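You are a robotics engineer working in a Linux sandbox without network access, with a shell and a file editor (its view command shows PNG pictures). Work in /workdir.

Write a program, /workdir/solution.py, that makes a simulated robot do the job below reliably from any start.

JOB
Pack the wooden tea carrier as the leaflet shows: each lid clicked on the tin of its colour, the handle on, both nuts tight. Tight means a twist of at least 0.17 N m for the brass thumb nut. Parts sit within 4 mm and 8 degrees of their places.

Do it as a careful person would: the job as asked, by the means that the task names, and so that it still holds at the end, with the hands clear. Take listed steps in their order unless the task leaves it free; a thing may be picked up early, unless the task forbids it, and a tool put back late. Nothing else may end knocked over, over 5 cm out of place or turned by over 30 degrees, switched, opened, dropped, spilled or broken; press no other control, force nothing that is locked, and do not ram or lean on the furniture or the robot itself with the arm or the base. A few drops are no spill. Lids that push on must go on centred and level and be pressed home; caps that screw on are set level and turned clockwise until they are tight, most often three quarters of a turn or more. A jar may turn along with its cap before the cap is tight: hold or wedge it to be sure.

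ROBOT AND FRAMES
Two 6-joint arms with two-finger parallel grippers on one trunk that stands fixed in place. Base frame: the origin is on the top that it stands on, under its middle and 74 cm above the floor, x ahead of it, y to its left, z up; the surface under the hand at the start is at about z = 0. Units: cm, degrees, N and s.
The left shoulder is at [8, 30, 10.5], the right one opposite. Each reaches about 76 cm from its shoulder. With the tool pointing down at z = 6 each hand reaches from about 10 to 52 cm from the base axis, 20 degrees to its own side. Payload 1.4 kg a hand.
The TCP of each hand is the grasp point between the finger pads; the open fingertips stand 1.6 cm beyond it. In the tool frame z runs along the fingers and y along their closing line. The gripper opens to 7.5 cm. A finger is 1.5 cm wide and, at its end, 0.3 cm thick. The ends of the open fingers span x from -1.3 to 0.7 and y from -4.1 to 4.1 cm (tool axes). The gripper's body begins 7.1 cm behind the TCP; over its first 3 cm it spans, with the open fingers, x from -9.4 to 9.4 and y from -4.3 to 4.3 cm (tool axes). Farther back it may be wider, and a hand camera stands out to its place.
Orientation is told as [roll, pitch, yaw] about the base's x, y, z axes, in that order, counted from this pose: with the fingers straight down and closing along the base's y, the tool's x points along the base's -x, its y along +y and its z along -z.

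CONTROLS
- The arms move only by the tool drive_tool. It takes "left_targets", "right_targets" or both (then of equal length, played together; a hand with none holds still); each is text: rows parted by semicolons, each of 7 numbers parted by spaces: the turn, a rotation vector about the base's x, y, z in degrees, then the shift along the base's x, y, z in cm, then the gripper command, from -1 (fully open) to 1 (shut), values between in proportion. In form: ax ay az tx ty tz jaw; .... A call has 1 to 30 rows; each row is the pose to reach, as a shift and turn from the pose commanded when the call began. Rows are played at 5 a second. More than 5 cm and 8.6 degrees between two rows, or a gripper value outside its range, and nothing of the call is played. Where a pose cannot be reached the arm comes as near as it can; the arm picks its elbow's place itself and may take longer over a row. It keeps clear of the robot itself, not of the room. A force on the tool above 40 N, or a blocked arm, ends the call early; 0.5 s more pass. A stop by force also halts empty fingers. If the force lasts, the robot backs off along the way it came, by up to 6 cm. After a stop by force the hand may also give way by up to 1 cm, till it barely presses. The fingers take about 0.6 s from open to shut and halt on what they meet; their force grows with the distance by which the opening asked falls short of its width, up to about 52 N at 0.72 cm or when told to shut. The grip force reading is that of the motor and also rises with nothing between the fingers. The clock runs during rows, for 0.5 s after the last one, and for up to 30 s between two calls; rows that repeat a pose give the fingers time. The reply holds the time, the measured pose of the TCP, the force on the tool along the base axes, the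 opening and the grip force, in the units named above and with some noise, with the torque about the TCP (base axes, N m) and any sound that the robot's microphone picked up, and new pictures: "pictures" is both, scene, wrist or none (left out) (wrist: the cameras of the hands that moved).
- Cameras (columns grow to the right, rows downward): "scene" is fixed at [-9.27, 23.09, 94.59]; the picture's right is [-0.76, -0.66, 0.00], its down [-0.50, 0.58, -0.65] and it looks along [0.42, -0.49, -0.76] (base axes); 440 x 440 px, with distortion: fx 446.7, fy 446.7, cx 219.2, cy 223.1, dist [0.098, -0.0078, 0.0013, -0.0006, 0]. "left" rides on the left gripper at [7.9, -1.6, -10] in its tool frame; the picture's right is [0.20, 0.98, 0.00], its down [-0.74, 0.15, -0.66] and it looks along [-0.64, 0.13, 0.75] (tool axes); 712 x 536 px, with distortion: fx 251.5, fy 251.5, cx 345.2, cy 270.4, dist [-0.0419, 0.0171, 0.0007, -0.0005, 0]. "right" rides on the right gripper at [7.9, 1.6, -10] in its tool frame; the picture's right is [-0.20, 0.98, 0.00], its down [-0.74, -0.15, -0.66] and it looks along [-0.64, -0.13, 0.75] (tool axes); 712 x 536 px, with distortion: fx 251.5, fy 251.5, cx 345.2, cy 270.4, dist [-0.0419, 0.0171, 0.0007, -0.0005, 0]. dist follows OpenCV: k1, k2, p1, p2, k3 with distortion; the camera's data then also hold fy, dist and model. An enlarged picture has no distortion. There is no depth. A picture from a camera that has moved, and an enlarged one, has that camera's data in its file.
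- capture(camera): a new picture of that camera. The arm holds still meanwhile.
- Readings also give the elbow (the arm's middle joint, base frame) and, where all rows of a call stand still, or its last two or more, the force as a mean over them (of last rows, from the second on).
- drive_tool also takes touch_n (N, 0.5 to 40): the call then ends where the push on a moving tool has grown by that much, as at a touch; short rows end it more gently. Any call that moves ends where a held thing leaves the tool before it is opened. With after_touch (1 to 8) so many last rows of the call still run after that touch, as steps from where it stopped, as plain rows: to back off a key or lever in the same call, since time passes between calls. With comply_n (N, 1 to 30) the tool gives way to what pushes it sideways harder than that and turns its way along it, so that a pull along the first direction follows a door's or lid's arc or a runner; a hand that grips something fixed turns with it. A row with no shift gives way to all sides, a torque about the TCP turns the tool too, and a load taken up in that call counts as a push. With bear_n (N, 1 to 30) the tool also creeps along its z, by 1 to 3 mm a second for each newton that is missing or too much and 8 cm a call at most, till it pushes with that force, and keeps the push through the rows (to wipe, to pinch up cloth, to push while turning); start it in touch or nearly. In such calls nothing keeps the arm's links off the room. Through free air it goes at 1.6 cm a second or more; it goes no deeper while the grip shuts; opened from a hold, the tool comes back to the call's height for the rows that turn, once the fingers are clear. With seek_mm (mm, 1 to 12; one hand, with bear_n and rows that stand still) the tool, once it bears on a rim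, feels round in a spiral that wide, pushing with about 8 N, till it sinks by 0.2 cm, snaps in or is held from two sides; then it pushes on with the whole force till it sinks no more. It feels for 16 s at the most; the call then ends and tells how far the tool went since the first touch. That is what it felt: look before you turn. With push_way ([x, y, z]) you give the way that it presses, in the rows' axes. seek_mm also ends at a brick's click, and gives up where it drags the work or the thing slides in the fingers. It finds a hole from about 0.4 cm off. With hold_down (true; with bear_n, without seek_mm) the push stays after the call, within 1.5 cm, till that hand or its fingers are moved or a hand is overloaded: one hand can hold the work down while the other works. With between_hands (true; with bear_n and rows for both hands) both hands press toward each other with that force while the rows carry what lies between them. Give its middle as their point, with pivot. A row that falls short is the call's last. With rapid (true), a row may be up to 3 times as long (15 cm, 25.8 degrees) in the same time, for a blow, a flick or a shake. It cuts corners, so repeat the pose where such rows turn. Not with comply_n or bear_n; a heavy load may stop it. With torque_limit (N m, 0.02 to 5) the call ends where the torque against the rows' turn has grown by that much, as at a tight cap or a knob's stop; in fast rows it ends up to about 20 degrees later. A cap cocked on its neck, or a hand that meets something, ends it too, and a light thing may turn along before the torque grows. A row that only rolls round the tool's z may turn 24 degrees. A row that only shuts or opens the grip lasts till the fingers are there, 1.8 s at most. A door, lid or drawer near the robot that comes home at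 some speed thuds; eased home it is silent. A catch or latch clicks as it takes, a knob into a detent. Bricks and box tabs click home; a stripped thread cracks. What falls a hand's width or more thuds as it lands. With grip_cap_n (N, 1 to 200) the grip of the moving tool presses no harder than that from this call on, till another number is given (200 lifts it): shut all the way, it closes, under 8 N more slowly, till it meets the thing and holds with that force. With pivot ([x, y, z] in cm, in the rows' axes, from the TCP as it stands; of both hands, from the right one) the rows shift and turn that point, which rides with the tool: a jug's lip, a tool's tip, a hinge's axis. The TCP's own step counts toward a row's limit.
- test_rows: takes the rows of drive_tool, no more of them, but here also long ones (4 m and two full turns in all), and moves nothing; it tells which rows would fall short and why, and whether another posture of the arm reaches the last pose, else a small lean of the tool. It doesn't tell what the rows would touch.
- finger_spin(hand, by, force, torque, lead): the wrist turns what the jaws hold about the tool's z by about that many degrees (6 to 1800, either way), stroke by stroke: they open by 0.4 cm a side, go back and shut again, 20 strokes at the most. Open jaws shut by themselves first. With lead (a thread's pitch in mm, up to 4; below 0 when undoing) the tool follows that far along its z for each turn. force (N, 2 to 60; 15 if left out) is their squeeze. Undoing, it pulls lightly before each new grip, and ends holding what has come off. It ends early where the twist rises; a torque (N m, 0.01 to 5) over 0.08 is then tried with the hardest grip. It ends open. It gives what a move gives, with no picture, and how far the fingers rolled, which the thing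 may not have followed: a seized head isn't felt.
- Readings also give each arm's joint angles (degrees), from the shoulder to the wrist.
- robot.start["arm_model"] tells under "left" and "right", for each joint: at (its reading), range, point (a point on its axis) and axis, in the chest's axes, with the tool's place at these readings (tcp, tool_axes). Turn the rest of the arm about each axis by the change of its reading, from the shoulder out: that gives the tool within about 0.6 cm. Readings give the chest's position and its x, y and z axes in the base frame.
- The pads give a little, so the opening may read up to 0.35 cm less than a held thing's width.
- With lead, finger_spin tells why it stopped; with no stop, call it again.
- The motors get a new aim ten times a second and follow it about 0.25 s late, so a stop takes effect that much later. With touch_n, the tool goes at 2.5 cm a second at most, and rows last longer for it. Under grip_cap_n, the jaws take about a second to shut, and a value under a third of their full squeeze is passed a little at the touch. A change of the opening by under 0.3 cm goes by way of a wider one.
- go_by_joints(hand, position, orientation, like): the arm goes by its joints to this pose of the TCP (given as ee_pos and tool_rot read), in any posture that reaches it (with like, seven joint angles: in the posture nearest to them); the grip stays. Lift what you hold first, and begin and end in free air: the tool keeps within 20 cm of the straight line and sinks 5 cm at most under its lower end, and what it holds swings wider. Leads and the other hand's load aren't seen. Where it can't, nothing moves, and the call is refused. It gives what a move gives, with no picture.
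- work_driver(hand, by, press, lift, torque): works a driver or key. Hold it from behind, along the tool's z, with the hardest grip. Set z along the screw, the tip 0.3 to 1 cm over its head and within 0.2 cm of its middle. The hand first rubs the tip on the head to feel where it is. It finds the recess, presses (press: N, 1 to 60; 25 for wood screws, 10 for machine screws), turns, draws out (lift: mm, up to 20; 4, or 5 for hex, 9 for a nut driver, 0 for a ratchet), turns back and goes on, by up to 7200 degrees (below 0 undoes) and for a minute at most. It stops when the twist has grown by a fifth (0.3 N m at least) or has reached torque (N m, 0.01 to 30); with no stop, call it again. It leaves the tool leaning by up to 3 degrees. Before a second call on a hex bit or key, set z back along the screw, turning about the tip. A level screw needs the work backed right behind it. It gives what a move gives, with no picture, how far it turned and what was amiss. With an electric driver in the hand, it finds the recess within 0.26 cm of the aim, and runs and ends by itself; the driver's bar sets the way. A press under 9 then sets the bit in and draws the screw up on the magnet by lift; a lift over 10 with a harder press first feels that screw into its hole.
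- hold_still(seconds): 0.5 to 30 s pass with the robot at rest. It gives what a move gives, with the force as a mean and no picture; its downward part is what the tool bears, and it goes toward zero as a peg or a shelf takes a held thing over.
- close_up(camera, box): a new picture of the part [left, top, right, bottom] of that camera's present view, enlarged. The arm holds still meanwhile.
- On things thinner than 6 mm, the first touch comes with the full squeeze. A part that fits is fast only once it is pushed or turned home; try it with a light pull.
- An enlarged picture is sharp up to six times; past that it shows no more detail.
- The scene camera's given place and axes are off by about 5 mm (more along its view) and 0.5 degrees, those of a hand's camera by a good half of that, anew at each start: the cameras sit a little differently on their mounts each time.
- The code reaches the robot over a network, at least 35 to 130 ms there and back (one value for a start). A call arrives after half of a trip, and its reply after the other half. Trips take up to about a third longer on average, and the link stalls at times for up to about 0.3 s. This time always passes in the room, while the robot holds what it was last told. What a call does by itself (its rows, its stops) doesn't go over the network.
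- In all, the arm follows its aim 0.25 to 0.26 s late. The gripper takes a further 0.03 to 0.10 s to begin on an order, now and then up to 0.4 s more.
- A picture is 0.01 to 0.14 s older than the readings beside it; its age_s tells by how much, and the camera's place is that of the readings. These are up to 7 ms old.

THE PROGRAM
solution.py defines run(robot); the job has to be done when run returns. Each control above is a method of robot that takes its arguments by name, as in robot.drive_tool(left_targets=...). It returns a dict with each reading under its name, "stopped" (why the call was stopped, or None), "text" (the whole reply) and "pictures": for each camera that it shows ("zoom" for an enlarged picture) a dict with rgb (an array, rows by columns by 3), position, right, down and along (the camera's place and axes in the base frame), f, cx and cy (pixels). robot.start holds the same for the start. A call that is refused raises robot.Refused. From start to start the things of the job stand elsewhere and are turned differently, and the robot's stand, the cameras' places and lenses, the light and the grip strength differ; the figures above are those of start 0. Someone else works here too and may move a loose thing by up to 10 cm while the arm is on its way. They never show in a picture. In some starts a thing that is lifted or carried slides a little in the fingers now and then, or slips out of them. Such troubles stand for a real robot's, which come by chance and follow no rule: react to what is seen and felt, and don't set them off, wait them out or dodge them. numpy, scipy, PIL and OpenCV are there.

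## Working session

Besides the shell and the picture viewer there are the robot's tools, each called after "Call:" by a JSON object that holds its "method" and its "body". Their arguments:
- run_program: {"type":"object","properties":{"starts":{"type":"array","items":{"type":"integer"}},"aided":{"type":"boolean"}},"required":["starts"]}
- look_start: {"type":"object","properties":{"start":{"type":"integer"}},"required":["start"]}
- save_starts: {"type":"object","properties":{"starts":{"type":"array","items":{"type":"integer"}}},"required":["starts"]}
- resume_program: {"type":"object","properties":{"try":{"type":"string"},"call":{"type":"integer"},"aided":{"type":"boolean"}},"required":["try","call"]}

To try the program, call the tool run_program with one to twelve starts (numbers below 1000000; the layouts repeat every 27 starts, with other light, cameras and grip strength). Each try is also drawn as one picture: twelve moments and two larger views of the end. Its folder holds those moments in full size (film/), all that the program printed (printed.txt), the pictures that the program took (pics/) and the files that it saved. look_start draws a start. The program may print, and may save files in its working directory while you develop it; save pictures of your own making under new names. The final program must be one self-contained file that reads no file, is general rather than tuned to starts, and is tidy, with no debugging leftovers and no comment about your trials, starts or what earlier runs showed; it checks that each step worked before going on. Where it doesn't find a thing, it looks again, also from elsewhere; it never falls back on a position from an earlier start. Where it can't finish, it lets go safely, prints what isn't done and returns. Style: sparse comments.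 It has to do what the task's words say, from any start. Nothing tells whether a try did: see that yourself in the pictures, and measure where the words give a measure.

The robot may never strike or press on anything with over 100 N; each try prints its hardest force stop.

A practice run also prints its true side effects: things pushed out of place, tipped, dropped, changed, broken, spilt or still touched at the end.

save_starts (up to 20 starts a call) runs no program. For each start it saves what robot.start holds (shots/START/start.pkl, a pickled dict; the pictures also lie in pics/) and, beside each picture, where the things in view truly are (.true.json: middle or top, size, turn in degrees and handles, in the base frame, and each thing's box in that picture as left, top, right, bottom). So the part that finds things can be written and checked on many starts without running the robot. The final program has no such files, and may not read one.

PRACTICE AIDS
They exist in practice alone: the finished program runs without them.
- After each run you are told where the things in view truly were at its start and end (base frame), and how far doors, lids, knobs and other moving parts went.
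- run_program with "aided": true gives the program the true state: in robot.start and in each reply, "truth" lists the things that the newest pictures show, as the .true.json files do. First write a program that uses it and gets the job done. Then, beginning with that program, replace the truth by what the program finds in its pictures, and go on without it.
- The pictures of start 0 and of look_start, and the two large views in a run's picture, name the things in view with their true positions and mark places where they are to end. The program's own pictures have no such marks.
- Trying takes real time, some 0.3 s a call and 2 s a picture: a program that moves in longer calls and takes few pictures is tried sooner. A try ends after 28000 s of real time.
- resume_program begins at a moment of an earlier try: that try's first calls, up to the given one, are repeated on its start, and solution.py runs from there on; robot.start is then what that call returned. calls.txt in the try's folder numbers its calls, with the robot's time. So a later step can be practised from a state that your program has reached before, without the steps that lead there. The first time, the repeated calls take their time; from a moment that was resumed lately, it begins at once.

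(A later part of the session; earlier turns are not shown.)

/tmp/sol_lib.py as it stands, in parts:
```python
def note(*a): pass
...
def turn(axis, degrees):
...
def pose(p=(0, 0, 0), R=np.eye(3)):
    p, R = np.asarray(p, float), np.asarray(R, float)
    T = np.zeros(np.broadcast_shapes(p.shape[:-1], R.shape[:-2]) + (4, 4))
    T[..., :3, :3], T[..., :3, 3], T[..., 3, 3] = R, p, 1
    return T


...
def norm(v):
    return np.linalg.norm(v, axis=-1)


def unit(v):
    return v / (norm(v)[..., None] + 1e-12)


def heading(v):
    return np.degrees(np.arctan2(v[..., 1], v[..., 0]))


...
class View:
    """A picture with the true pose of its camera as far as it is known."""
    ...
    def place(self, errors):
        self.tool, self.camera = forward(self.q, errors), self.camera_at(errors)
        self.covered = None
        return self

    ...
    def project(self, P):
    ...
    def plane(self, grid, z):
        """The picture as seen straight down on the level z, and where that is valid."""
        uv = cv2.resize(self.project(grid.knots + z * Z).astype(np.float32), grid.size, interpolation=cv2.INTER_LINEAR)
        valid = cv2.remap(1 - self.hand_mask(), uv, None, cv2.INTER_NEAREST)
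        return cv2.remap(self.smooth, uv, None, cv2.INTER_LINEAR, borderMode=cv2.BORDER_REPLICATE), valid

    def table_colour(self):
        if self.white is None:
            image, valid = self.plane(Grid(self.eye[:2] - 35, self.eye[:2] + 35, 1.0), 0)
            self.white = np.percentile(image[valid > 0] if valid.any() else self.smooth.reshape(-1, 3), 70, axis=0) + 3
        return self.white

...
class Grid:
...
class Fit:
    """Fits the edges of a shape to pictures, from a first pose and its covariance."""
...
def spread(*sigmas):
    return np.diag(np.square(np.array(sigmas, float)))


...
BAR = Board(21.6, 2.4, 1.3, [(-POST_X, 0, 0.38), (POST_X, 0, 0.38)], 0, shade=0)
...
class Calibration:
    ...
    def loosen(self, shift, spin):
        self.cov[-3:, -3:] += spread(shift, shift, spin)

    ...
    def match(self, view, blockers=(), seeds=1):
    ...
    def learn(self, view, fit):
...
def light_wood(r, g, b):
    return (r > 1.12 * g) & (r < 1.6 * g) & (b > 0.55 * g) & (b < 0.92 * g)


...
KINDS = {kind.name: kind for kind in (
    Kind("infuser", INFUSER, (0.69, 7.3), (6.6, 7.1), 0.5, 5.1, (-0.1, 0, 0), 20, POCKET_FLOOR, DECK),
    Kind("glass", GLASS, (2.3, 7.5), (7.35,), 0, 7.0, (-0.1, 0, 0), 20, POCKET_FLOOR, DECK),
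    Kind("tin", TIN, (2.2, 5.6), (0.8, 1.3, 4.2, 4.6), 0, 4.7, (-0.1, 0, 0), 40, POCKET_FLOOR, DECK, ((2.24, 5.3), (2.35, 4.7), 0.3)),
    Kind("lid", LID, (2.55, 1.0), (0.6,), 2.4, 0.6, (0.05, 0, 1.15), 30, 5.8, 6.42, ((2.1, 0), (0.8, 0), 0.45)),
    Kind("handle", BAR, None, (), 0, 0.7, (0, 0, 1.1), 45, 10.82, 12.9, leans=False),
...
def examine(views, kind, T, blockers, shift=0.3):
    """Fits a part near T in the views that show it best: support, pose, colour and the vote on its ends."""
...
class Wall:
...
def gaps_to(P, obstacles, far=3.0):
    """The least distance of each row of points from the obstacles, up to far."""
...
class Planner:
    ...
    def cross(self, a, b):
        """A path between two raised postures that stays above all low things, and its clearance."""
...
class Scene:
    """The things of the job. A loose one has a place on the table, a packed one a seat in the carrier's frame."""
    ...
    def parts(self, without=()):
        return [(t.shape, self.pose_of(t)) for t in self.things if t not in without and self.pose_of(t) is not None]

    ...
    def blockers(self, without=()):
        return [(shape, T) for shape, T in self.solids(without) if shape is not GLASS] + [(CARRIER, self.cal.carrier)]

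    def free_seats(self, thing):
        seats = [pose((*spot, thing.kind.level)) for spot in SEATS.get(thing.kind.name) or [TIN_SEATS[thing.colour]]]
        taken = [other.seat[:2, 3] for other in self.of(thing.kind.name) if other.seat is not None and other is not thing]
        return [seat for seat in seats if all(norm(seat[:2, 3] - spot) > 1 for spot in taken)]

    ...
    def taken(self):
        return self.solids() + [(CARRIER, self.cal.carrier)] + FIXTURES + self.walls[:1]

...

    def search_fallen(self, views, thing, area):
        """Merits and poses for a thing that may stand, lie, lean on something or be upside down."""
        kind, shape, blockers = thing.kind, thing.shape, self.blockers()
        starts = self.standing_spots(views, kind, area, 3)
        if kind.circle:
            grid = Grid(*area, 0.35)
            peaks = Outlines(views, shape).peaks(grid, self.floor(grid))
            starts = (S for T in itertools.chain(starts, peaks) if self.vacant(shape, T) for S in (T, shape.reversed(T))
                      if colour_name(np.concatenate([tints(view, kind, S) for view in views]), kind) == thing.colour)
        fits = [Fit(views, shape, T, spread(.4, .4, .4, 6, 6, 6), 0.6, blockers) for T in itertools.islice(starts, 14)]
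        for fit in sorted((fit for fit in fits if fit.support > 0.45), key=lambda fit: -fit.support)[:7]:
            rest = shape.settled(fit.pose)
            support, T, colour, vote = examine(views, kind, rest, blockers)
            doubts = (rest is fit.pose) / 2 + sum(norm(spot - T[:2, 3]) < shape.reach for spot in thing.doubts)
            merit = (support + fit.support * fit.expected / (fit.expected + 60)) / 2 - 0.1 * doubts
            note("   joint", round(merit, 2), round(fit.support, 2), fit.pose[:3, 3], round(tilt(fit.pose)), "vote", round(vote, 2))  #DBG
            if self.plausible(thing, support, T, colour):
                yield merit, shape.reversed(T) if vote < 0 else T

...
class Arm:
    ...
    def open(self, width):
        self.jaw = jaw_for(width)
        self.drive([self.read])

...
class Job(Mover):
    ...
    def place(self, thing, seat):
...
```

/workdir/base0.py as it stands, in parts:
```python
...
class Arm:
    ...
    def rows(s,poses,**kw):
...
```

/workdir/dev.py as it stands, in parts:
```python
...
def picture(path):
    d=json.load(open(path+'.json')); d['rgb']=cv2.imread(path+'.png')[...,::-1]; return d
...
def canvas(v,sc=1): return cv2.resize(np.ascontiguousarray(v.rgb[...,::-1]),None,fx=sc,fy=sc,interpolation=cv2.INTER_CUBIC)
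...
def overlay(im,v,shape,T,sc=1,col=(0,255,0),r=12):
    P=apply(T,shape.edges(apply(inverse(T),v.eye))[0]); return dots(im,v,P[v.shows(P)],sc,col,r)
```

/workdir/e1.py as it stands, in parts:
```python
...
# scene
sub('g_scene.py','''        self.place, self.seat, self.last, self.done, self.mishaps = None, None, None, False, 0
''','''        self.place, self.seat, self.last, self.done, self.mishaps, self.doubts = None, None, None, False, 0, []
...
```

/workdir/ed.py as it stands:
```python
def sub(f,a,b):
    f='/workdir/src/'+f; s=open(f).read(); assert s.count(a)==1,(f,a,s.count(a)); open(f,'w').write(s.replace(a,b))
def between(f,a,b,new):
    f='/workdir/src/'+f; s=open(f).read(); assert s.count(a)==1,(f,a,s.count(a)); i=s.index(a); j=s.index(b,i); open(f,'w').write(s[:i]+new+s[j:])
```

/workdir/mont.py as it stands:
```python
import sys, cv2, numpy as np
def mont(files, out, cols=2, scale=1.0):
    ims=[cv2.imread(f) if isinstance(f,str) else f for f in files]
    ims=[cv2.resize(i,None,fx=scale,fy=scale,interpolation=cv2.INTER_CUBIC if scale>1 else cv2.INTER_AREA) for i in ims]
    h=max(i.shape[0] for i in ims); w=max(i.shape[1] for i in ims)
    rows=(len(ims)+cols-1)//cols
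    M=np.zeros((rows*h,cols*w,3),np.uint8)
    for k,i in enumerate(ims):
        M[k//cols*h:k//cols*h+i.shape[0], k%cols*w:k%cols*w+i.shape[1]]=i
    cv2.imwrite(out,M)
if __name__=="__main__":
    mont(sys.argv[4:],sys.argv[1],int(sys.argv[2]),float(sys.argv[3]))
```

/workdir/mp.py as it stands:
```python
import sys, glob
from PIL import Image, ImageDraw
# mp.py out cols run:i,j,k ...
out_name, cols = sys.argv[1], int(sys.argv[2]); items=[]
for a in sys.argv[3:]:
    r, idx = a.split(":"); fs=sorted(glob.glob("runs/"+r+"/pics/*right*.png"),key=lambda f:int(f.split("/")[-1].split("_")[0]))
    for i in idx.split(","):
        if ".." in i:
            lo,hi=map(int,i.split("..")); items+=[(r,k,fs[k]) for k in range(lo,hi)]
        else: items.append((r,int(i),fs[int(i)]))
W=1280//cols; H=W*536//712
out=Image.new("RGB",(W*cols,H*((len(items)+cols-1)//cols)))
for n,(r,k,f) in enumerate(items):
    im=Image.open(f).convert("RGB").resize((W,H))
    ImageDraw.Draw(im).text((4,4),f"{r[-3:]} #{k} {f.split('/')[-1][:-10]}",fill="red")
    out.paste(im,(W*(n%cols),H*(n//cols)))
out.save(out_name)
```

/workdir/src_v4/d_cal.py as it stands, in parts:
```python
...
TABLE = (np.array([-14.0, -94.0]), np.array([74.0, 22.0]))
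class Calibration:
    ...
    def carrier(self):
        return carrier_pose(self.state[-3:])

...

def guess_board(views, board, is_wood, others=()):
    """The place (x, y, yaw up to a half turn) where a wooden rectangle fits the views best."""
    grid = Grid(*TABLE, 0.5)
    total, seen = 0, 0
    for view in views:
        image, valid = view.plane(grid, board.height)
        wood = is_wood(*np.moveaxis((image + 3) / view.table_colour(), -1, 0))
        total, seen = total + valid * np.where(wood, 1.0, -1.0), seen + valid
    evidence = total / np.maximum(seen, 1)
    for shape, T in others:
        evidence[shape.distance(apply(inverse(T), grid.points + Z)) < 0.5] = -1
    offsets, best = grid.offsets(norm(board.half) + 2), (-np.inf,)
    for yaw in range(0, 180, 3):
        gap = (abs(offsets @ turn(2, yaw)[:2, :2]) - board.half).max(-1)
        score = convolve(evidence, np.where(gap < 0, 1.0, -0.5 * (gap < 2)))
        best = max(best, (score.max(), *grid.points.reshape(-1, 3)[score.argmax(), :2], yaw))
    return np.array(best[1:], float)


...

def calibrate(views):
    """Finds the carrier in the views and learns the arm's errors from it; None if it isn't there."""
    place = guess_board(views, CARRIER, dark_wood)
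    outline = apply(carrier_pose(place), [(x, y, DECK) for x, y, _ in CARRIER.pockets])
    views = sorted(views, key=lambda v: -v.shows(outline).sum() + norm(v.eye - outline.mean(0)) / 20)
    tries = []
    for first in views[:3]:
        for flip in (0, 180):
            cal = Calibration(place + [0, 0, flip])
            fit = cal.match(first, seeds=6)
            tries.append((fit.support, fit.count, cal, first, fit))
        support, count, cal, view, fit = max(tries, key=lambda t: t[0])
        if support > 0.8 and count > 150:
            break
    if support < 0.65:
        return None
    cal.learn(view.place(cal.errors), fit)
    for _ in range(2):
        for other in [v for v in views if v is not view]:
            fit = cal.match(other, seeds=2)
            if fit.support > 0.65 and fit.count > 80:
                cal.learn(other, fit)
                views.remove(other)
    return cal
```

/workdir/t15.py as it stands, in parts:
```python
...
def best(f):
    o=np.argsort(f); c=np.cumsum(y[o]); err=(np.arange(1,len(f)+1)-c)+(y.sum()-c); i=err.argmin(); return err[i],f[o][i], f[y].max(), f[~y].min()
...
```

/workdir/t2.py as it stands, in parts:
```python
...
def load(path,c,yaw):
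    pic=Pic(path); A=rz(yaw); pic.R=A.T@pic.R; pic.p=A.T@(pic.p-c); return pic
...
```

```bash
cd /workdir; sed -n 80,182p src/f_plan.py; cat off.py | head -40; cat build.py; cat devtail.py; cat exp10.py
```

```text
        lift = np.linspace(0, height, int(height / 0.8) + 2)
        out = unit((T[:3, 3] - ARM_AXIS) * [1, 1, 0])
        side, best = np.cross(Z, out), (None, np.inf)
        drifts = [(slope * out, straight) for slope, straight in RISES] + [(slope * side, depth + 0.5) for slope in (-0.5, 0.5)]
        for drift, straight in drifts:
            poses = shifted(np.repeat(T[None], len(lift), 0), lift[:, None] * Z + np.maximum(lift - straight, 0)[:, None] * drift)
            q, ok, lean = self.leaned(poses, poses[:, :3, 3])
            if ok.all() and (passing := gaps_to(apply(forward(q, self.errors), self.skin), self.between).min()) > 0:
                gaps = self.clearance(q, np.maximum(1.3 + depth - lift, self.graze))
                wanted = np.minimum(gaps[0] + 0.15 * lift, 1.3)
                cost = 8 * max((wanted - gaps).max(), 0.6 - passing, 0) + lean.max() / 18 + norm(drift) / 2
                best = min(best, (q, cost if gaps.min() > min(gaps[0] - 0.1, 0.1) else np.inf), key=lambda option: option[1])
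                if best[1] < 0.5:
                    break
        return best

    def cross(self, a, b):
        """A path between two raised postures that stays above all low things, and its clearance."""
        t = np.linspace(0, 1, int(norm((b - a) * [1, 1, 1, 0.5, 0.5, 0.3]) / 2.5) + 8)[:, None]
        arches = itertools.product((0, 5, 11, -6, -13), (0, 5, 10, 17), (4, 11))
        best = (np.inf,)
        for effort, back, up, steep in sorted(((abs(b) + u + s - 4) / 25, b, u, s) for b, u, s in arches):
            if effort > best[0]:
                break
            bump = np.sin(np.pi / 2 * np.minimum(1, steep * np.minimum(t, 1 - t)))
            q = a + t * (b - a) + bump * np.array([0, -back, -up, back + up, 0, 0])
            q = np.clip(q, np.minimum(JOINT_LOW, np.minimum(a, b)), np.maximum(JOINT_HIGH - JOINT_MARGIN, np.maximum(a, b)))
            lowest = apply(forward(q, self.errors), np.r_[self.skin[::4], self.load])[..., 2].min(1)
            gaps = np.minimum(self.clearance(q), lowest - min(CRUISE_FLOOR, lowest[0], lowest[-1]) + 2)
            wanted = np.minimum(np.minimum(gaps[0] + 10 * t, gaps[-1] + 10 * (1 - t))[:, 0], 2.0)
            best = min(best, (4 * np.maximum(wanted - gaps, 0).max() + effort, q, gaps.min()), key=lambda option: option[0])
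        return best[1:]

    def rate(self, T, depth, roll):
        """Costs of working at the poses T, which must be reached straight from above."""
        q, ok = self.solve(eased(T, self.errors)[0])
        raised, lean = eased(shifted(T, (depth + 0.4) * Z), self.errors)
        above, high = self.solve(raised)
        low = table_gap(T, self.skin)
        ok &= high & (abs(q[:, 5]) < roll) & (lean < MOST_EASE) & (low > -0.3)
        gaps, free = np.full(len(T), -9.0), np.zeros(len(T))
        if ok.any():
            gaps[ok] = self.clearance(q[ok], np.inf)
            free[ok] = gaps_to(apply(T[ok], self.skin[::2]), self.clutter, 1.0)
        spare = np.minimum(joint_room(q), joint_room(above))
        cost = (5 * np.maximum(1.1 - gaps, 0) ** 2 + 0.2 * (3 - gaps) + 0.8 * (1 - free) + 10 * np.maximum(0.1 - low, 0)
                + 0.2 * np.maximum(2.5 - spare, 0) + (q[:, 5] / 160) ** 2 + lean)
        return np.where(gaps > 0.1, cost, np.inf)

    def allowed(self, path):
        """Close to the arm's own base, the controller has the last word."""
        return own_gap(forward(path), self.skin[::2]).min() > 2.5 or self.arm.reaches(path[::-1], self.width)

    def choose(self, T, depth, roll=113, bias=0.0):
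        """The best of these working poses: its cost, the pose and the path up from it."""
        cost, best = self.rate(T, depth, roll) + bias, (np.inf, None, None)
        for i in np.argsort(cost)[:6]:
            if cost[i] >= best[0]:
                break
            path, penalty = self.rise(T[i], depth)
            if path is None or not self.allowed(path):
                continue
            best = min(best, (cost[i] + penalty, T[i], path), key=lambda option: option[0])
            if penalty < 1.2:
                break
        return best


def grip_for(kind, lean, along=-2.8):
    """The tool's pose in the frame of a part that it holds; the fingertips stay above the part's foot."""
    R = hand_pose(np.zeros(3), 0, lean)[:3, :3]
    tips = ((FINGER_SKIN - kind.pad) @ R[2]).min()
    return pose([0 if kind.circle else along, 0, max(kind.height, TIP_GAP - tips)] - R @ kind.pad, R)


def righting_grips(kind, T):
    """Like grip_for, for a fallen part at T: from above, with the hand leaning along it one way or the other."""
    pad = np.clip(2.25 - kind.shape.radius, kind.pad[2], 1.1) * Z
    hold = apply(T, (kind.height if tilt(T) < 135 else kind.shape.height - kind.height) * Z)
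    for yaw, lean in itertools.product((0, 180), range(-42, 49, 6)):
        tool = hand_pose(hold, heading(T[:3, 2]) + yaw, lean) @ pose(-pad)
        lift = max(TIP_GAP - table_gap(tool, hand_skin(kind.width)), 0)
        if lift < 0.6:
            yield inverse(T) @ shifted(tool, lift * Z)


def release_for(kind, grip):
    """The cost and pose in which to let go of a part: upright, at a slant from which it rights itself, or lying."""
    if not kind.circle:
        return 0, pose()
    foot, middle, options = kind.shape.radius_at(0.1), kind.shape.height / 2, []
    tipping, barrier = np.degrees(np.arctan2(foot, middle)), np.hypot(foot, middle) - middle
    for slant in (0, 0.3 * tipping, 0.55 * tipping, 0.8 * tipping, 90, 100):
        rests = spun(kind.shape.resting(slant), np.arange(0, 360, 3))
        rest = rests[(rests @ grip)[:, 2, 2].argmin()]
        drop = max(0.2 - table_gap(rest @ grip, hand_skin(kind.width), 0.2), 0)
        cost = 3 * (slant / tipping) ** 2 + 2 * drop / barrier if slant < tipping else slant / 10 + drop
        options.append((cost, shifted(rest, drop * Z)))
    return min(options, key=lambda option: option[0])


def spun(T, yaws):
    return T @ pose(R=turn(2, np.array(yaws, float)))
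from dev import *
class ArmStub:
    def __init__(s, sc): s.scene=sc; s.q=np.array([0,-5,86,86,90,0.]); s.width=7.5
    def reaches(s,*a): return True
    @property
    def tool(s): return forward(s.q,s.scene.cal.errors)
def layout(s):
    T={}
    for c in ['scene','right','left']:
        for t in json.load(open(f'shots/{s}/pics/000_{c}.true.json'))['things']: T[(t['name'],tuple(t['centre']))]=t
    T=list(T.values())
    car=[t for t in T if 'carrier' in t['name']][0]
    sc=Scene(); sc.cal=Calibration([*car['centre'][:2],car['yaw']])
    for t in T:
        for th in sc.things:
            if th.place is None and (th.name in t['name']) and 'gift' not in t['name']:
                th.place=carrier_pose([*t['centre'][:2],t['yaw']]); break
    xs=[T[0,3] for _,T in sc.solids()]; ys=[T[1,3] for _,T in sc.solids()]
    sc.walls=[(Wall((max(xs)+6,0,0),(-.947,0,.32)),pose()),(Wall((0,min(ys)-9.5,0),Y),pose())]
    return sc
def fake_job(sc):
    job=Job.__new__(Job); job.scene=sc; job.held=None; job.grip=None; job.arm=ArmStub(sc)
    return job
def from_ckpt(run,k):
    c=pickle.load(open(run+'/ckpt.pkl','rb'))[k]
    sc=Scene(); sc.cal.state, sc.cal.cov = c["state"], c["cov"]
    for t, d in zip(sc.things, c["things"]): vars(t).update(d)
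    sc.walls = [(Wall(*w), pose()) for w in c["walls"]]
    if "leaf" in c:
        lf = Leaflets.__new__(Leaflets); vars(lf).update(c["leaf"], foot=Wall(**c["leaf"]["foot"])); sc.walls[0] = (lf, pose())
    cl = Clutter.__new__(Clutter); cl.grid, cl.gap = Grid(*TABLE, 0.4), np.float32(c["gap"]) / 20; sc.clutter = [(cl, pose())]
    return fake_job(sc)
import glob, sys, pickle, zlib, base64
src = "".join(open(f).read() for f in sorted(glob.glob("/workdir/src/*.py")))
args = sys.argv[1:]
if args[:1] == ["final"]:
    src = "".join(l for l in src.splitlines(True) if "#DBG" not in l)
else:
    if args[:1] == ["resume"]:
        c = pickle.load(open(args[1] + "/ckpt.pkl", "rb"))[int(args[2])]; args = args[3:]
        print("resume at call", c["call"], "done", c["done"])
        src += "\n\nimport zlib, base64, pickle\nSAVED = pickle.loads(zlib.decompress(base64.b64decode(%r)))\n" % base64.b64encode(zlib.compress(pickle.dumps(c)))
        src += "\n\ndef run(robot):\n    job = restore(robot, SAVED)\n    job.pack()\n    job.retire()\n"
    for f in args:
        src += "\n\n" + open(f).read()
    src += open("/workdir/devtail.py").read()
compile(src, "solution.py", "exec")
open("/workdir/solution.py", "w").write(src)

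import ast, builtins, dis, types, collections
code = compile(src, "solution.py", "exec"); ns = {"__name__": "x"}; exec(code, ns); used = collections.Counter()
def walk(c):
    for i in dis.get_instructions(c):
        if i.opname in ("LOAD_GLOBAL", "LOAD_NAME"): used[i.argval] += 1
        if i.opname == "LOAD_GLOBAL" and i.argval not in ns and not hasattr(builtins, i.argval): print("UNDEFINED", i.argval, c.co_name)
    for k in c.co_consts:
        if isinstance(k, types.CodeType): walk(k)
walk(code)
tree = ast.parse(src); known = {n.name for n in ast.walk(tree) if isinstance(n, ast.FunctionDef)}
known |= {n.attr for n in ast.walk(tree) if isinstance(n, ast.Attribute) and isinstance(n.ctx, ast.Store)}
known |= {n.id for n in ast.walk(tree) if isinstance(n, ast.Name) and isinstance(n.ctx, ast.Store)}
for n in ast.walk(tree):
    if isinstance(n, ast.Attribute) and n.attr not in known:
        base = n.value.id if isinstance(n.value, ast.Name) else n.value.attr if isinstance(n.value, ast.Attribute) else ""
        if base in ("self", "arm", "scene", "kind", "thing", "cal", "view", "planner", "job", "held"): print("UNKNOWN", base, n.attr, n.lineno)
if args[:1] == ["final"]:
    attrs = {n.attr for n in ast.walk(tree) if isinstance(n, ast.Attribute) and isinstance(n.ctx, ast.Load)}
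    print("unused:", [k for k in ns if not used[k] and not k.startswith("__") and k != "run"],
          [n.name for c in tree.body if isinstance(c, ast.ClassDef) for n in c.body if isinstance(n, ast.FunctionDef) and n.name not in attrs and n.name[0] != "_"])


# ================================================================ dev only
import pickle, time, traceback
np.set_printoptions(precision=2, suppress=True, linewidth=200)
_T0 = time.process_time()
_OUT = []


def note(*a):
    _OUT.append(" ".join(str(x) for x in a))


_CKPT, _BASE = [], [0]


def checkpoint(job):
    sc = job.scene
    _CKPT.append(dict(call=_BASE[0] + len(job.arm.robot.log) - 1, state=sc.cal.state.copy(), cov=sc.cal.cov.copy(), mount=job.arm.mount,
        things=[{k: v for k, v in vars(t).items() if k not in ("kind", "shape")} for t in sc.things],
        walls=[(w.point, w.normal) for w, _ in sc.walls[:2]], leaf=dict(vars(sc.walls[0][0]), foot=vars(sc.walls[0][0].foot)), gap=np.uint8(np.clip(sc.clutter[0][0].gap * 20, 0, 255)), jaw=job.arm.jaw,
        held=job.held and sc.things.index(job.held), grip=job.grip, done=sum(t.done for t in sc.things)))
    note("CHECKPOINT", len(_CKPT) - 1, "call", _CKPT[-1]["call"], "done", _CKPT[-1]["done"])


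def restore(robot, c):
    job = Job.__new__(Job); sc = job.scene = Scene(); arm = job.arm = Arm.__new__(Arm)
    sc.cal.state, sc.cal.cov = c["state"], c["cov"]
    for t, d in zip(sc.things, c["things"]): vars(t).update(d)
    sc.walls = [(Wall(*w), pose()) for w in c["walls"]]
    if "leaf" in c:
        lf = Leaflets.__new__(Leaflets); vars(lf).update(c["leaf"], foot=Wall(**c["leaf"]["foot"])); sc.walls[0] = (lf, pose())
    cl = Clutter.__new__(Clutter); cl.grid, cl.gap = Grid(*TABLE, 0.4), np.float32(c["gap"]) / 20; sc.clutter = [(cl, pose())]
    job.held, job.grip = (None if c["held"] is None else sc.things[c["held"]]), c["grip"]
    arm.robot, arm.scene, arm.mount, arm.jaw, arm.snapped = robot, sc, c["mount"], c["jaw"], False
    arm.take(robot.hold_still(seconds=0.5)); _BASE[0] = c["call"]
    robot.log[0]["mount"] = c["mount"]
    return job


class Recorder:
    def __init__(self, robot):
        self.robot, self.log, self.start, self.Refused = robot, [], robot.start, robot.Refused
        self.shots = 0
        self.keep(robot.start, "start", {})

    def keep(self, rep, name, kw):
        e = {k: v for k, v in rep.items() if k != "pictures"}
        e["pictures"] = {c: {k: v for k, v in d.items() if k != "rgb"} for c, d in (rep.get("pictures") or {}).items()}
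        for c, d in (rep.get("pictures") or {}).items():
            if c in ("right", "zoom"):
                d["number"] = "#%d" % self.shots
                self.shots += 1
        e.update(call=len(self.log), name=name, kw=kw)
        self.log.append(e)
        lines = [l for l in rep.get("text", "").split("\n") if not l.startswith(("left_", "right_", "time_s", "chest", "right joints"))]
        if lines and name not in ("start", "capture", "close_up", "test_rows") or rep.get("stopped"):
            note("   >> call", e["call"], name, "t", rep.get("time_s"), rep.get("right_ee_pos"), rep.get("right_force"), "|", " / ".join(lines).replace("the force on the tool changed by as much as was asked; the commanded pose now lies on the row's line, as far along as the tool got", "TOUCH"))
        return rep

    def __getattr__(self, name):
        return lambda **kw: self.keep(getattr(self.robot, name)(**kw), name, kw)


_run = run


def run(robot):
    rec = Recorder(robot)
    try:
        _run(rec)
    except BaseException:
        note(traceback.format_exc())
        print(traceback.format_exc()[-200:])
    finally:
        pickle.dump(_CKPT, open("ckpt.pkl", "wb"))
        pickle.dump(rec.log, open("log.pkl", "wb"))
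        open("notes.txt", "w").write("\n".join(_OUT) + "\n")
        print("calls", len(rec.log), "shots", rec.shots, "cpu", round(time.process_time() - _T0))
# practice only: the first steps alone, with scene pictures around a failed grip
_next, _close = Job.next_step, Mover.close_on


def next_step(self, kind):
    return None if sum(t.done for t in self.scene.things) >= 4 or any(t.mishaps for t in self.scene.things) else _next(self, kind)


def close_on(self, T, pad, width, force):
    note("CLOSE from", self.arm.tool[:3, 3], "gap", difference(T, self.arm.tool), "y", T[:3, 1])
    ok = _close(self, T, pad, width, force)
    if not ok:
        self.arm.look()
        self.arm.robot.capture(camera="scene")
    return ok


Job.next_step, Mover.close_on = next_step, close_on
```

```bash
cd /workdir; grep -l "handle slipped" runs/*/printed.txt | wc -l; cat runs/*/printed.txt | grep "slipped out" | sort | uniq -c; grep -c "handle isn't where" runs/*/printed.txt | grep -v ":0" | tr '\n' ' '; cat > t63.py <<'EOF'
from dev import *
mount,fs,cal=pickle.load(open('/tmp/c294.pkl','rb'))
def V(i,w=3.1): return View(picture(fs[i]),mount,w).place(cal.errors)
vs=[V(i) for i in range(118,127)]
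for v in vs:
    f=cal.match(v); print(round(f.support,2),f.count,v.eye)
    if f.support>.55 and f.count>50: cal.learn(v,f)
vs=[v.place(cal.errors) for v in vs]
grid=Grid(np.array([5,-57.]),np.array([41,-13.]),0.15); rows=[]
for v in vs[3:9]:
    im,valid=v.plane(grid,9.5); c=(im+3)/v.table_colour(); r,g,b=np.moveaxis(c,-1,0)
    a=np.uint8(im[...,::-1]*valid[...,None]); m=np.dstack([light_wood(r,g,b)*(g>.3),light_wood(r,g,b)*(g>.4),light_wood(r,g,b)])*valid[...,None]*255
    rows.append(np.vstack([a,np.uint8(m)]))
cv2.imwrite('v/a.png',np.hstack(rows))
pickle.dump((mount,fs,cal),open('/tmp/c294b.pkl','wb'))
EOF
python3 t63.py
```

```text
1
      4 the blue tin slipped out
      2 the glass slipped out
      5 the green tin slipped out
      1 the handle slipped out
      1 the infuser slipped out
      3 the nut slipped out
      5 the red tin slipped out
      3 the yellow tin slipped out
runs/021_start2/printed.txt:1 runs/022_start37/printed.txt:1 0.35 364 [  7.747 -28.045  24.866]
0.42 343 [ 11.392 -45.803  26.301]
0.46 379 [ 22.701 -17.545  26.874]
0.36 423 [  7.303 -27.702  24.807]
0.36 265 [ 11.539 -30.654  27.305]
0.34 368 [  7.69  -28.122  24.829]
0.43 353 [ 11.367 -45.759  26.299]
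0.46 376 [ 22.792 -17.455  26.883]
0.46 382 [ 22.825 -17.529  26.838]
```

View /workdir/v/a.png

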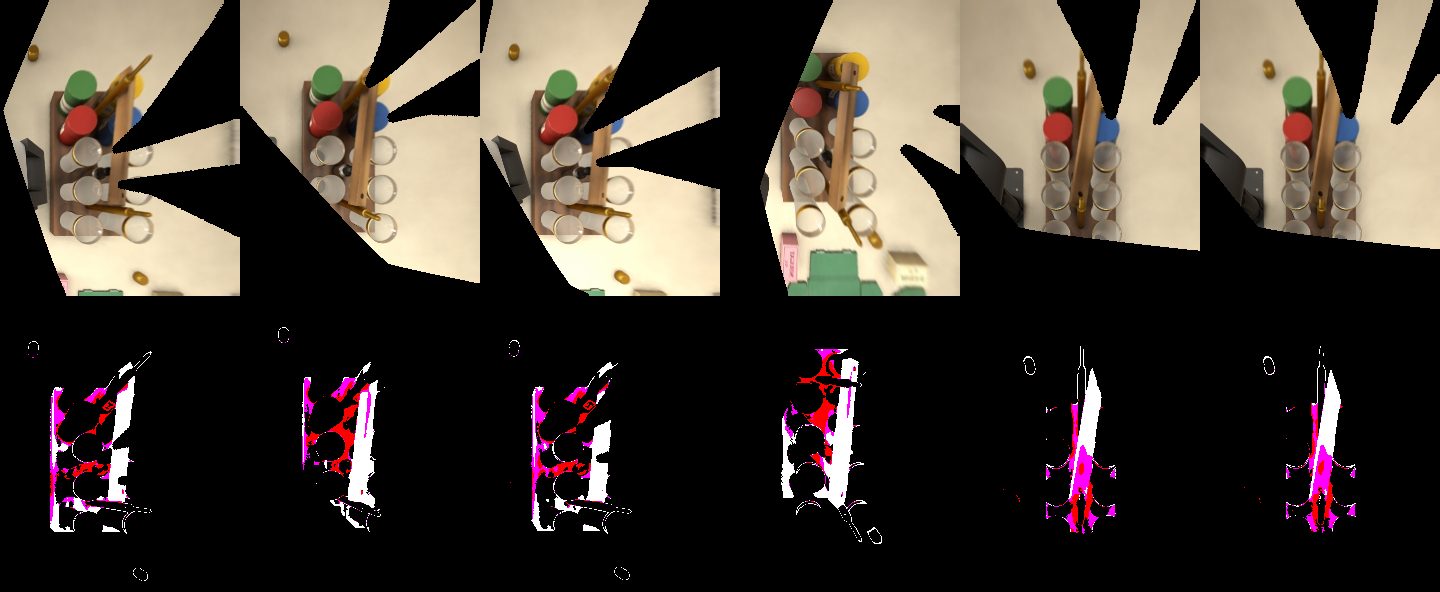

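```bash
cd /workdir; cat > t64.py <<'EOF'
from dev import *
mount,fs,cal=pickle.load(open('/tmp/c294.pkl','rb'))
def V(i,w=3.1): return View(picture(fs[i]),mount,w).place(cal.errors)
sc=Scene(); sc.cal=cal; sc.walls=[(Wall((70,0,0),-X),pose())]
for t in sc.things:
    if t.kind.name not in("handle","nut"): t.seat=sc.free_seats(t)[0]
vs={i:V(i) for i in list(range(100,112))+list(range(117,140))}
for i,v in vs.items():
    cal.loosen(.03,.05); f=cal.match(v,sc.parts()); 
    if f.support>.55 and f.count>50: cal.learn(v,f)
    print(i,round(f.support,2),f.count,end='; ')
pickle.dump((mount,fs,cal),open('/tmp/c294b.pkl','wb'))
EOF
python3 t64.py; grep -l "handle slipped" runs/*/printed.txt; python3 mp.py v/a.png 3 040_start294:118..127
```

```text
100 0.87 152; 101 0.82 146; 102 0.0 0; 103 0.0 0; 104 0.74 77; 105 0.37 40; 106 0.83 86; 107 0.0 0; 108 0.0 0; 109 0.85 143; 110 0.66 101; 111 0.84 145; 117 0.76 240; 118 0.76 298; 119 0.77 235; 120 0.81 249; 121 0.79 354; 122 0.8 191; 123 0.74 300; 124 0.76 229; 125 0.81 247; 126 0.8 246; 127 0.78 353; 128 0.81 193; 129 0.89 172; 130 0.91 65; 131 0.0 0; 132 0.73 145; 133 0.8 153; 134 0.91 160; 135 1.0 8; 136 1.0 39; 137 0.97 36; 138 1.0 24; 139 0.96 60; runs/022_start39/printed.txt
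```

View /workdir/v/a.png

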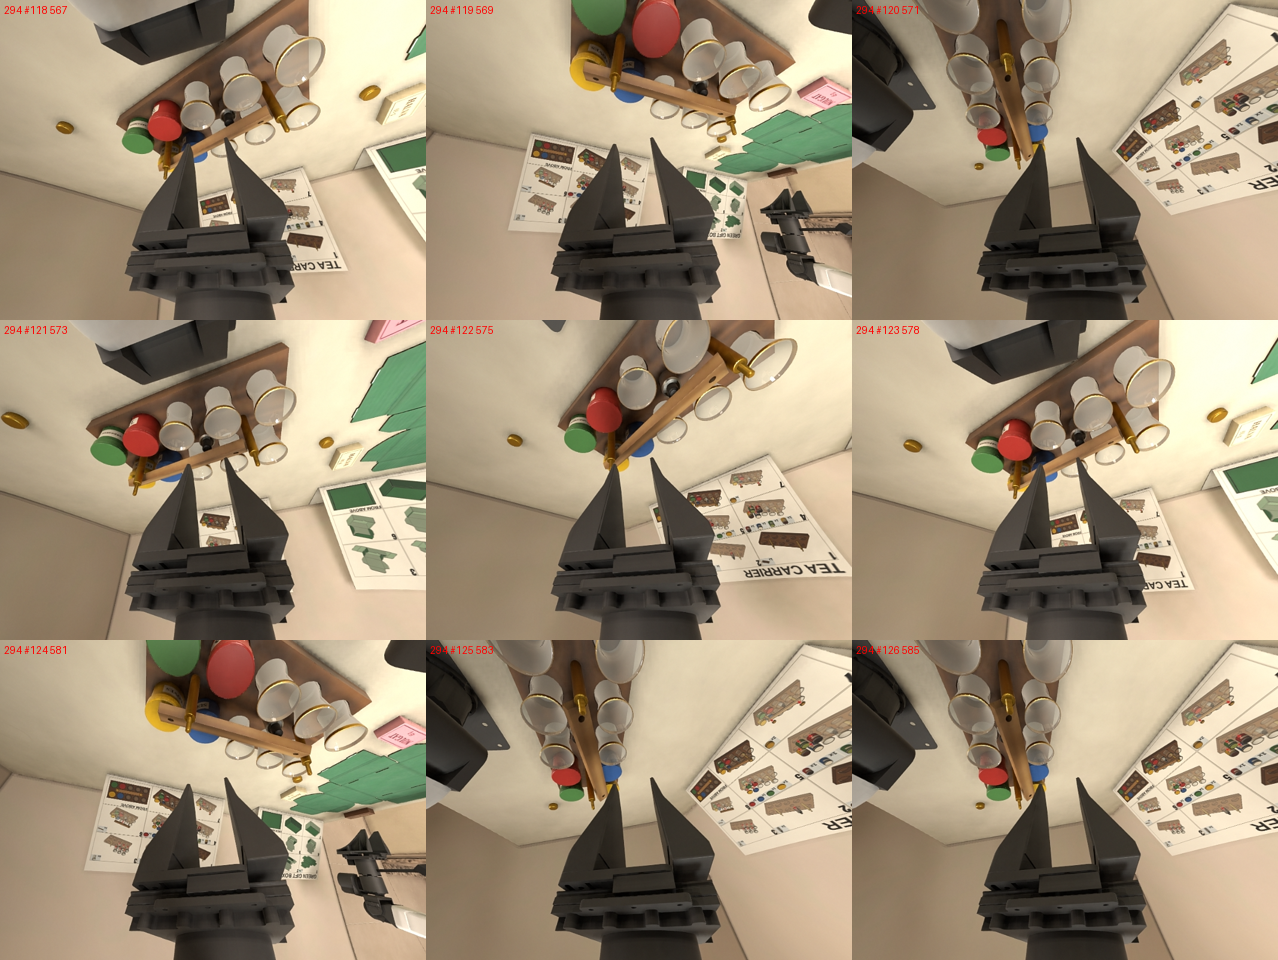

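```bash
cd /workdir; python3 - <<'EOF'
from ed import sub
sub("d_cal.py",'''def guess_board(views, board, is_wood, others=()):
    """The place (x, y, yaw up to a half turn) where a wooden rectangle fits the views best."""
    grid = Grid(*TABLE, 0.5)
    total, seen = 0, 0
    for view in views:
        image, valid = view.plane(grid, board.height)''','''def guess_board(views, board, is_wood, others=(), area=TABLE, level=0):
    """The place (x, y, yaw up to a half turn) where a wooden rectangle on this level fits the views best."""
    grid = Grid(*area, 0.5)
    total, seen = 0, 0
    for view in views:
        image, valid = view.plane(grid, level + board.height)''')
sub("d_cal.py",'''def calibrate(views):''','''def lit_wood(r, g, b):
    return light_wood(r, g, b) & (g > 0.33)


def calibrate(views):''')
EOF
cat > t65.py <<'EOF'
from dev import *
mount,fs,cal=pickle.load(open('/tmp/c294b.pkl','rb'))
def V(i,w=3.1): return View(picture(fs[i]),mount,w).place(cal.errors)
sc=Scene(); sc.cal=cal; sc.walls=[(Wall((70,0,0),-X),pose())]
for t in sc.things:
    if t.kind.name not in("handle","nut"): t.seat=sc.free_seats(t)[0]
ims=[]
for idx in ((123,124,125),(126,127,128),(129,130,131)):
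    views=[V(i) for i in idx]; c=cal.carrier[:2,3]; t0=time.time(); fits=[]
    for level in (6,7.5,9,10.5):
        x,y,yaw=guess_board(views,BAR,lit_wood,area=(c-22,c+22),level=level)
        print(level,x,y,yaw)
        for roll,pitch,slide in itertools.product((-25,0,25),(-6,0,6),(-1.5,0,1.5)):
            T=pose([x,y,level],turn(2,yaw)@turn(1,pitch)@turn(0,roll))@pose(slide*X)
            fits.append(Fit(views,BAR,T,spread(.5,.5,.6,8,8,3),0.7,sc.blockers()))
    fits.sort(key=lambda f:-f.support)
    for f in fits[:4]: print('  ',round(f.support,2),f.count,f.pose[:3,3],Rotation.from_matrix(f.pose[:3,:3]).as_euler('xyz',degrees=True))
    print(time.time()-t0, examine(views,KINDS['handle'],fits[0].pose,sc.blockers())[0])
    if len(ims)<4:
      for v in views[:2]:
        im=canvas(v,2); overlay(im,v,BAR,fits[0].pose,2,r=14); u=v.project(fits[0].pose[:3,3])*2; x0,y0=int(np.clip(u[0]-320,0,700)),int(np.clip(u[1]-200,0,600)); ims.append(im[y0:y0+400,x0:x0+640])
cv2.imwrite('v/a.png',np.vstack([np.hstack(ims[:2]),np.hstack(ims[2:4])]))
EOF
python3 t65.py
```

```text
6 25.09169135630431 -38.250266020170436 93.0
7.5 24.09169135630431 -36.750266020170436 96.0
9 23.09169135630431 -37.250266020170436 96.0
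10.5 21.59169135630431 -36.750266020170436 99.0
   0.88 490 [ 23.791 -36.952   8.142] [27.558 -3.703 98.787]
   0.88 486 [ 23.789 -36.95    8.144] [27.563 -3.674 98.768]
   0.63 386 [ 23.965 -38.076   8.065] [27.618 -3.613 98.767]
   0.62 385 [ 23.967 -38.081   8.064] [27.595 -3.607 98.762]
7.859542608261108 0.8767901153698137
6 25.09169135630431 -36.250266020170436 96.0
7.5 24.09169135630431 -36.750266020170436 96.0
9 23.09169135630431 -37.250266020170436 96.0
10.5 40.59169135630431 -46.250266020170436 135.0
   0.85 461 [ 23.747 -36.967   8.164] [27.809 -3.659 98.563]
   0.85 460 [ 23.747 -36.968   8.164] [27.806 -3.646 98.554]
   0.85 459 [ 23.738 -36.972   8.178] [27.918 -3.584 98.51 ]
   0.85 459 [ 23.737 -36.972   8.178] [27.92  -3.578 98.507]
6.937859296798706 0.8755639975281256
6 24.59169135630431 -38.250266020170436 99.0
7.5 24.59169135630431 -40.750266020170436 96.0
9 24.09169135630431 -39.750266020170436 96.0
10.5 23.59169135630431 -36.750266020170436 93.0
   1.0 21 [ 24.894 -38.156   6.07 ] [-23.947  -6.423  99.168]
   1.0 19 [ 24.659 -36.735   6.245] [-23.731  -5.784  99.026]
   0.87 145 [ 24.019 -36.983   7.21 ] [27.571  3.102 96.7  ]
   0.8 24 [ 25.019 -38.693   5.78 ] [-23.295  -3.752  98.54 ]
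7.664964914321899 0.0
```

View /workdir/v/a.png

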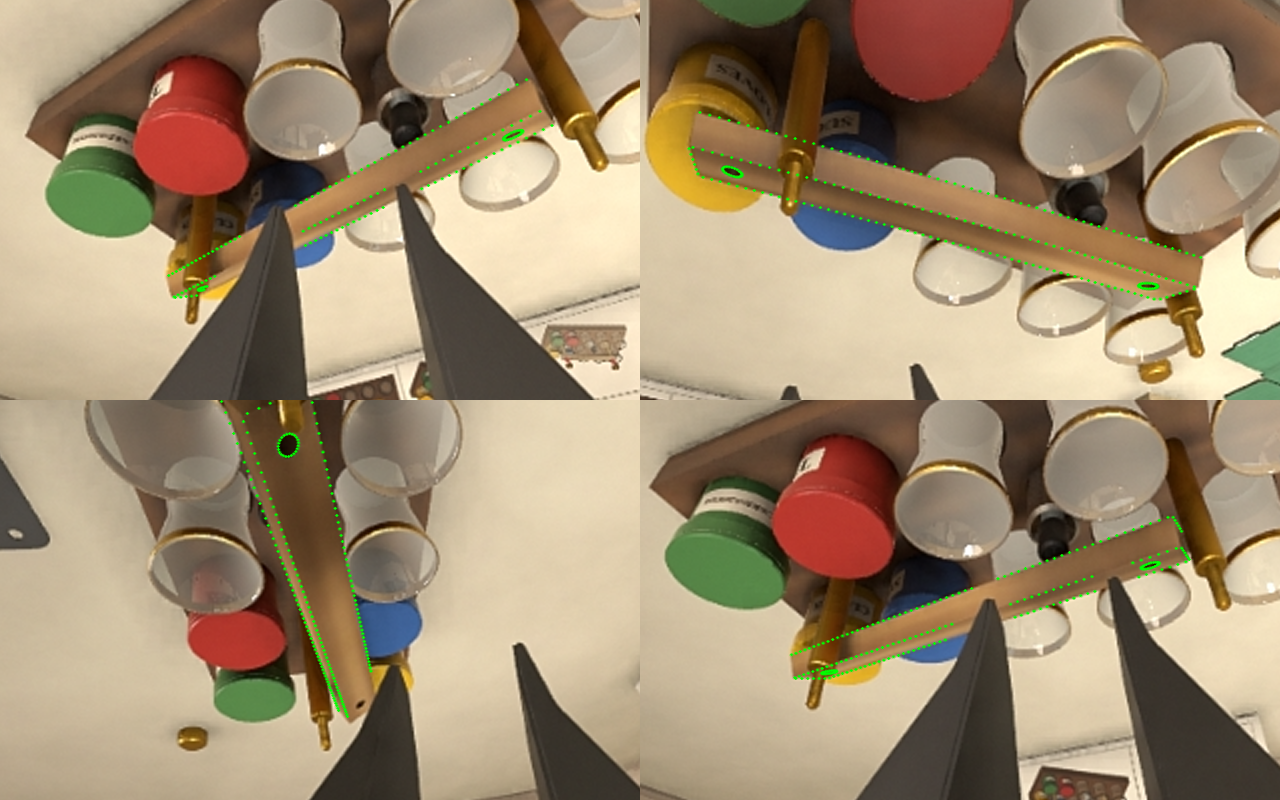

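```bash
cd /workdir; cp src_v4/d_cal.py src/d_cal.py; python3 - <<'EOF'
from ed import sub
sub("d_cal.py",'''def guess_board(views, board, is_wood, others=()):
    """The place (x, y, yaw up to a half turn) where a wooden rectangle fits the views best."""
    grid = Grid(*TABLE, 0.5)
    total, seen = 0, 0
    for view in views:
        image, valid = view.plane(grid, board.height)
        wood = is_wood(*np.moveaxis((image + 3) / view.table_colour(), -1, 0))
        total, seen = total + valid * np.where(wood, 1.0, -1.0), seen + valid
    evidence = total / np.maximum(seen, 1)
''','''def wood_votes(views, grid, z, is_wood):
    """For each place on the level z: the views that show wood there less those that don't, and all that show the place."""
    votes, seen = 0, 0
    for view in views:
        image, valid = view.plane(grid, z)
        wood = is_wood(*np.moveaxis((image + 3) / view.table_colour(), -1, 0))
        votes, seen = votes + valid * np.where(wood, 1.0, -1.0), seen + valid
    return votes, seen


def guess_board(views, board, is_wood, others=()):
    """The place (x, y, yaw up to a half turn) where a wooden rectangle fits the views best."""
    grid = Grid(*TABLE, 0.5)
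    votes, seen = wood_votes(views, grid, board.height, is_wood)
    evidence = votes / np.maximum(seen, 1)
''')
sub("d_cal.py",'''def calibrate(views):''','''def lit_wood(r, g, b):
    return light_wood(r, g, b) & (g > 0.33)


def calibrate(views):''')
sub("g_scene.py",'''    def search_fallen(self, views, thing, area):''','''    def perches(self, views, area):
        """Poses for a handle that may lie on other things: along the best line through what all views show as its wood."""
        grid, P = Grid(*area, 0.5), []
        for z in np.arange(0.6, 13, 0.5):
            votes, seen = wood_votes(views, grid, z, lit_wood)
            P.extend(grid.points[(votes == seen) & (seen > 1)] + z * Z)
        P = np.reshape(P, (-1, 3))
        if len(P) < 50 or len(P := P[gaps_to(P[:, None], self.taken()) > 0.3]) < 50:
            return []
        a, b = P[np.random.default_rng(0).integers(len(P), size=(2, 300))]
        near = (norm(np.cross(P[:, None] - a, unit(b - a))) < 1.5) & (norm(b - a) > 5)
        P = P[near[:, near.sum(0).argmax()]]
        axis = np.linalg.svd(P - P.mean(0), full_matrices=False)[2][0]
        T = pose(P.mean(0), turn(2, heading(axis)) @ turn(1, -np.degrees(np.arcsin(axis[2])))) @ pose(-BAR.height / 2 * Z)
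        note("   perch", len(P), T[:3, 3], axis)  #DBG
        for moves in ([pose((0, y, z), turn(0, roll)) for y in (-0.6, 0.6) for z in (-1, 0, 1) for roll in (-28, 0, 28)],
                      [pose(x * X) for x in range(-5, 6)]):
            fits = [Fit(views, BAR, T @ move, spread(.5, .5, .6, 8, 8, 3), 0.7, self.blockers()) for move in moves]
            T = max(fits, key=lambda fit: fit.count).pose
        return [T]

    def search_fallen(self, views, thing, area):''')
EOF
cat > t65.py <<'EOF'
from dev import *
import sol_lib
sol_lib.note=print
mount,fs,cal=pickle.load(open('/tmp/c294b.pkl','rb'))
def V(i,w=3.1): return View(picture(fs[i]),mount,w).place(cal.errors)
sc=Scene(); sc.cal=cal; sc.walls=[(Wall((50,0,0),(-.947,0,.32)),pose())]
for t in sc.things:
    if t.kind.name not in("handle","nut"): t.seat=sc.free_seats(t)[0]
c=cal.carrier[:2,3]
for idx in ((123,124,125),(126,127,128),(118,119,120),(120,121,122),(118,119),(119,120),(121,122),(129,130,131),(132,133,134),(105,106,107),(111,112)):
  for area in ((c-18,c+18),TABLE):
    views=[V(i) for i in idx]; t0=time.time()
    for T in sc.perches(views,area):
        print(idx,T[:3,3],Rotation.from_matrix(T[:3,:3]).as_euler('xyz',degrees=True),round(time.time()-t0,1), round(examine(views,KINDS['handle'],T,sc.blockers())[0],2))
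EOF
python3 t65.py; grep -n "^def unit" -A3 src/a_kin.py
```

```text
   perch 510 [ 23.787 -37.089   8.495] [-0.192  0.978  0.082]
(123, 124, 125) [ 23.789 -36.953   8.144] [27.64  -3.704 98.79 ] 1.9 0.88
   perch 509 [ 23.832 -37.505   8.38 ] [-0.216  0.97   0.108]
(123, 124, 125) [ 23.792 -36.952   8.141] [27.621 -3.728 98.813] 2.1 0.87
   perch 551 [ 23.981 -37.224   8.25 ] [-0.218  0.964  0.155]
(126, 127, 128) [ 23.744 -36.969   8.168] [27.897 -3.643 98.555] 2.4 0.87
   perch 528 [ 23.948 -37.916   8.529] [-0.195  0.969  0.155]
(126, 127, 128) [ 23.744 -36.969   8.168] [27.911 -3.645 98.556] 3.4 0.87
   perch 498 [ 23.848 -37.184   8.249] [-0.188  0.977  0.099]
(118, 119, 120) [ 23.779 -36.948   8.14 ] [27.724 -3.753 98.789] 2.4 0.89
   perch 504 [ 23.875 -37.151   8.228] [-0.218  0.967  0.134]
(118, 119, 120) [ 23.779 -36.946   8.139] [27.716 -3.761 98.795] 2.0 0.9
   perch 537 [ 23.914 -37.396   8.303] [-0.225  0.961  0.158]
(120, 121, 122) [ 23.78  -36.942   8.123] [27.668 -3.807 98.764] 2.0 0.87
   perch 510 [ 24.309 -37.815   8.034] [-0.121  0.991  0.054]
(120, 121, 122) [ 23.78  -36.941   8.122] [27.681 -3.812 98.762] 2.2 0.86
   perch 485 [ 23.317 -32.795   8.273] [-0.043  0.998 -0.056]
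(118, 119) [ 23.791 -36.93    8.125] [27.71  -3.688 98.743] 1.5 0.89
   perch 475 [ 23.012 -33.157   8.597] [-0.107  0.993  0.045]
(118, 119) [ 23.789 -36.929   8.127] [27.713 -3.706 98.763] 1.7 0.9
   perch 574 [ 23.838 -37.841   8.308] [-0.182  0.979  0.094]
(119, 120) [ 23.779 -36.946   8.15 ] [27.64  -3.793 98.773] 1.6 0.87
   perch 589 [ 23.848 -37.657   8.386] [-0.209  0.967  0.145]
(119, 120) [ 23.782 -36.948   8.146] [27.609 -3.816 98.791] 1.7 0.87
   perch 611 [ 23.454 -35.75    8.425] [-0.163  0.984  0.071]
(121, 122) [ 23.866 -36.913   8.014] [27.526 -3.38  98.43 ] 1.8 0.86
   perch 607 [ 23.409 -35.655   8.52 ] [-0.143  0.988  0.06 ]
(121, 122) [ 23.867 -36.911   8.013] [27.525 -3.379 98.431] 1.9 0.87
   perch 163 [ 24.617 -45.823   8.829] [-0.307  0.495  0.813]
(129, 130, 131) [ 22.996 -43.983  13.263] [ 22.745 -54.892 125.854] 2.8 0.73
   perch 588 [-10.569 -58.217   6.962] [0.456 0.47  0.756]
(129, 130, 131) [-11.713 -58.128   3.311] [  5.286 -54.702  47.584] 2.9 0.22
   perch 766 [ 24.027 -36.43    8.648] [-0.109  0.985  0.135]
(132, 133, 134) [ 23.82  -37.227   7.996] [28.549 -4.686 98.865] 2.9 0.92
   perch 793 [ 24.157 -36.746   8.721] [-0.128  0.986  0.104]
(132, 133, 134) [ 23.75  -36.943   8.165] [28.574 -3.662 98.715] 4.0 0.94
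   perch 84 [  6.12  -43.086   8.43 ] [ 0.146 -0.983  0.114]
(105, 106, 107) [  6.291 -41.668   7.034] [ 25.595  -5.085 -79.607] 2.3 0.27
   perch 1184 [ -5.2   -46.767   3.951] [0.814 0.481 0.325]
(105, 106, 107) [ -4.581 -45.75    5.656] [-6.49  -9.245 34.542] 2.7 0.34
   perch 431 [ 30.474 -68.789   0.679] [-0.964  0.265  0.016]
(111, 112) [ 30.288 -68.979  -0.089] [ -1.641  -0.078 165.972] 1.6 0.93
66:def unit(v):
67-    return v / (norm(v)[..., None] + 1e-12)
68-
69-
```

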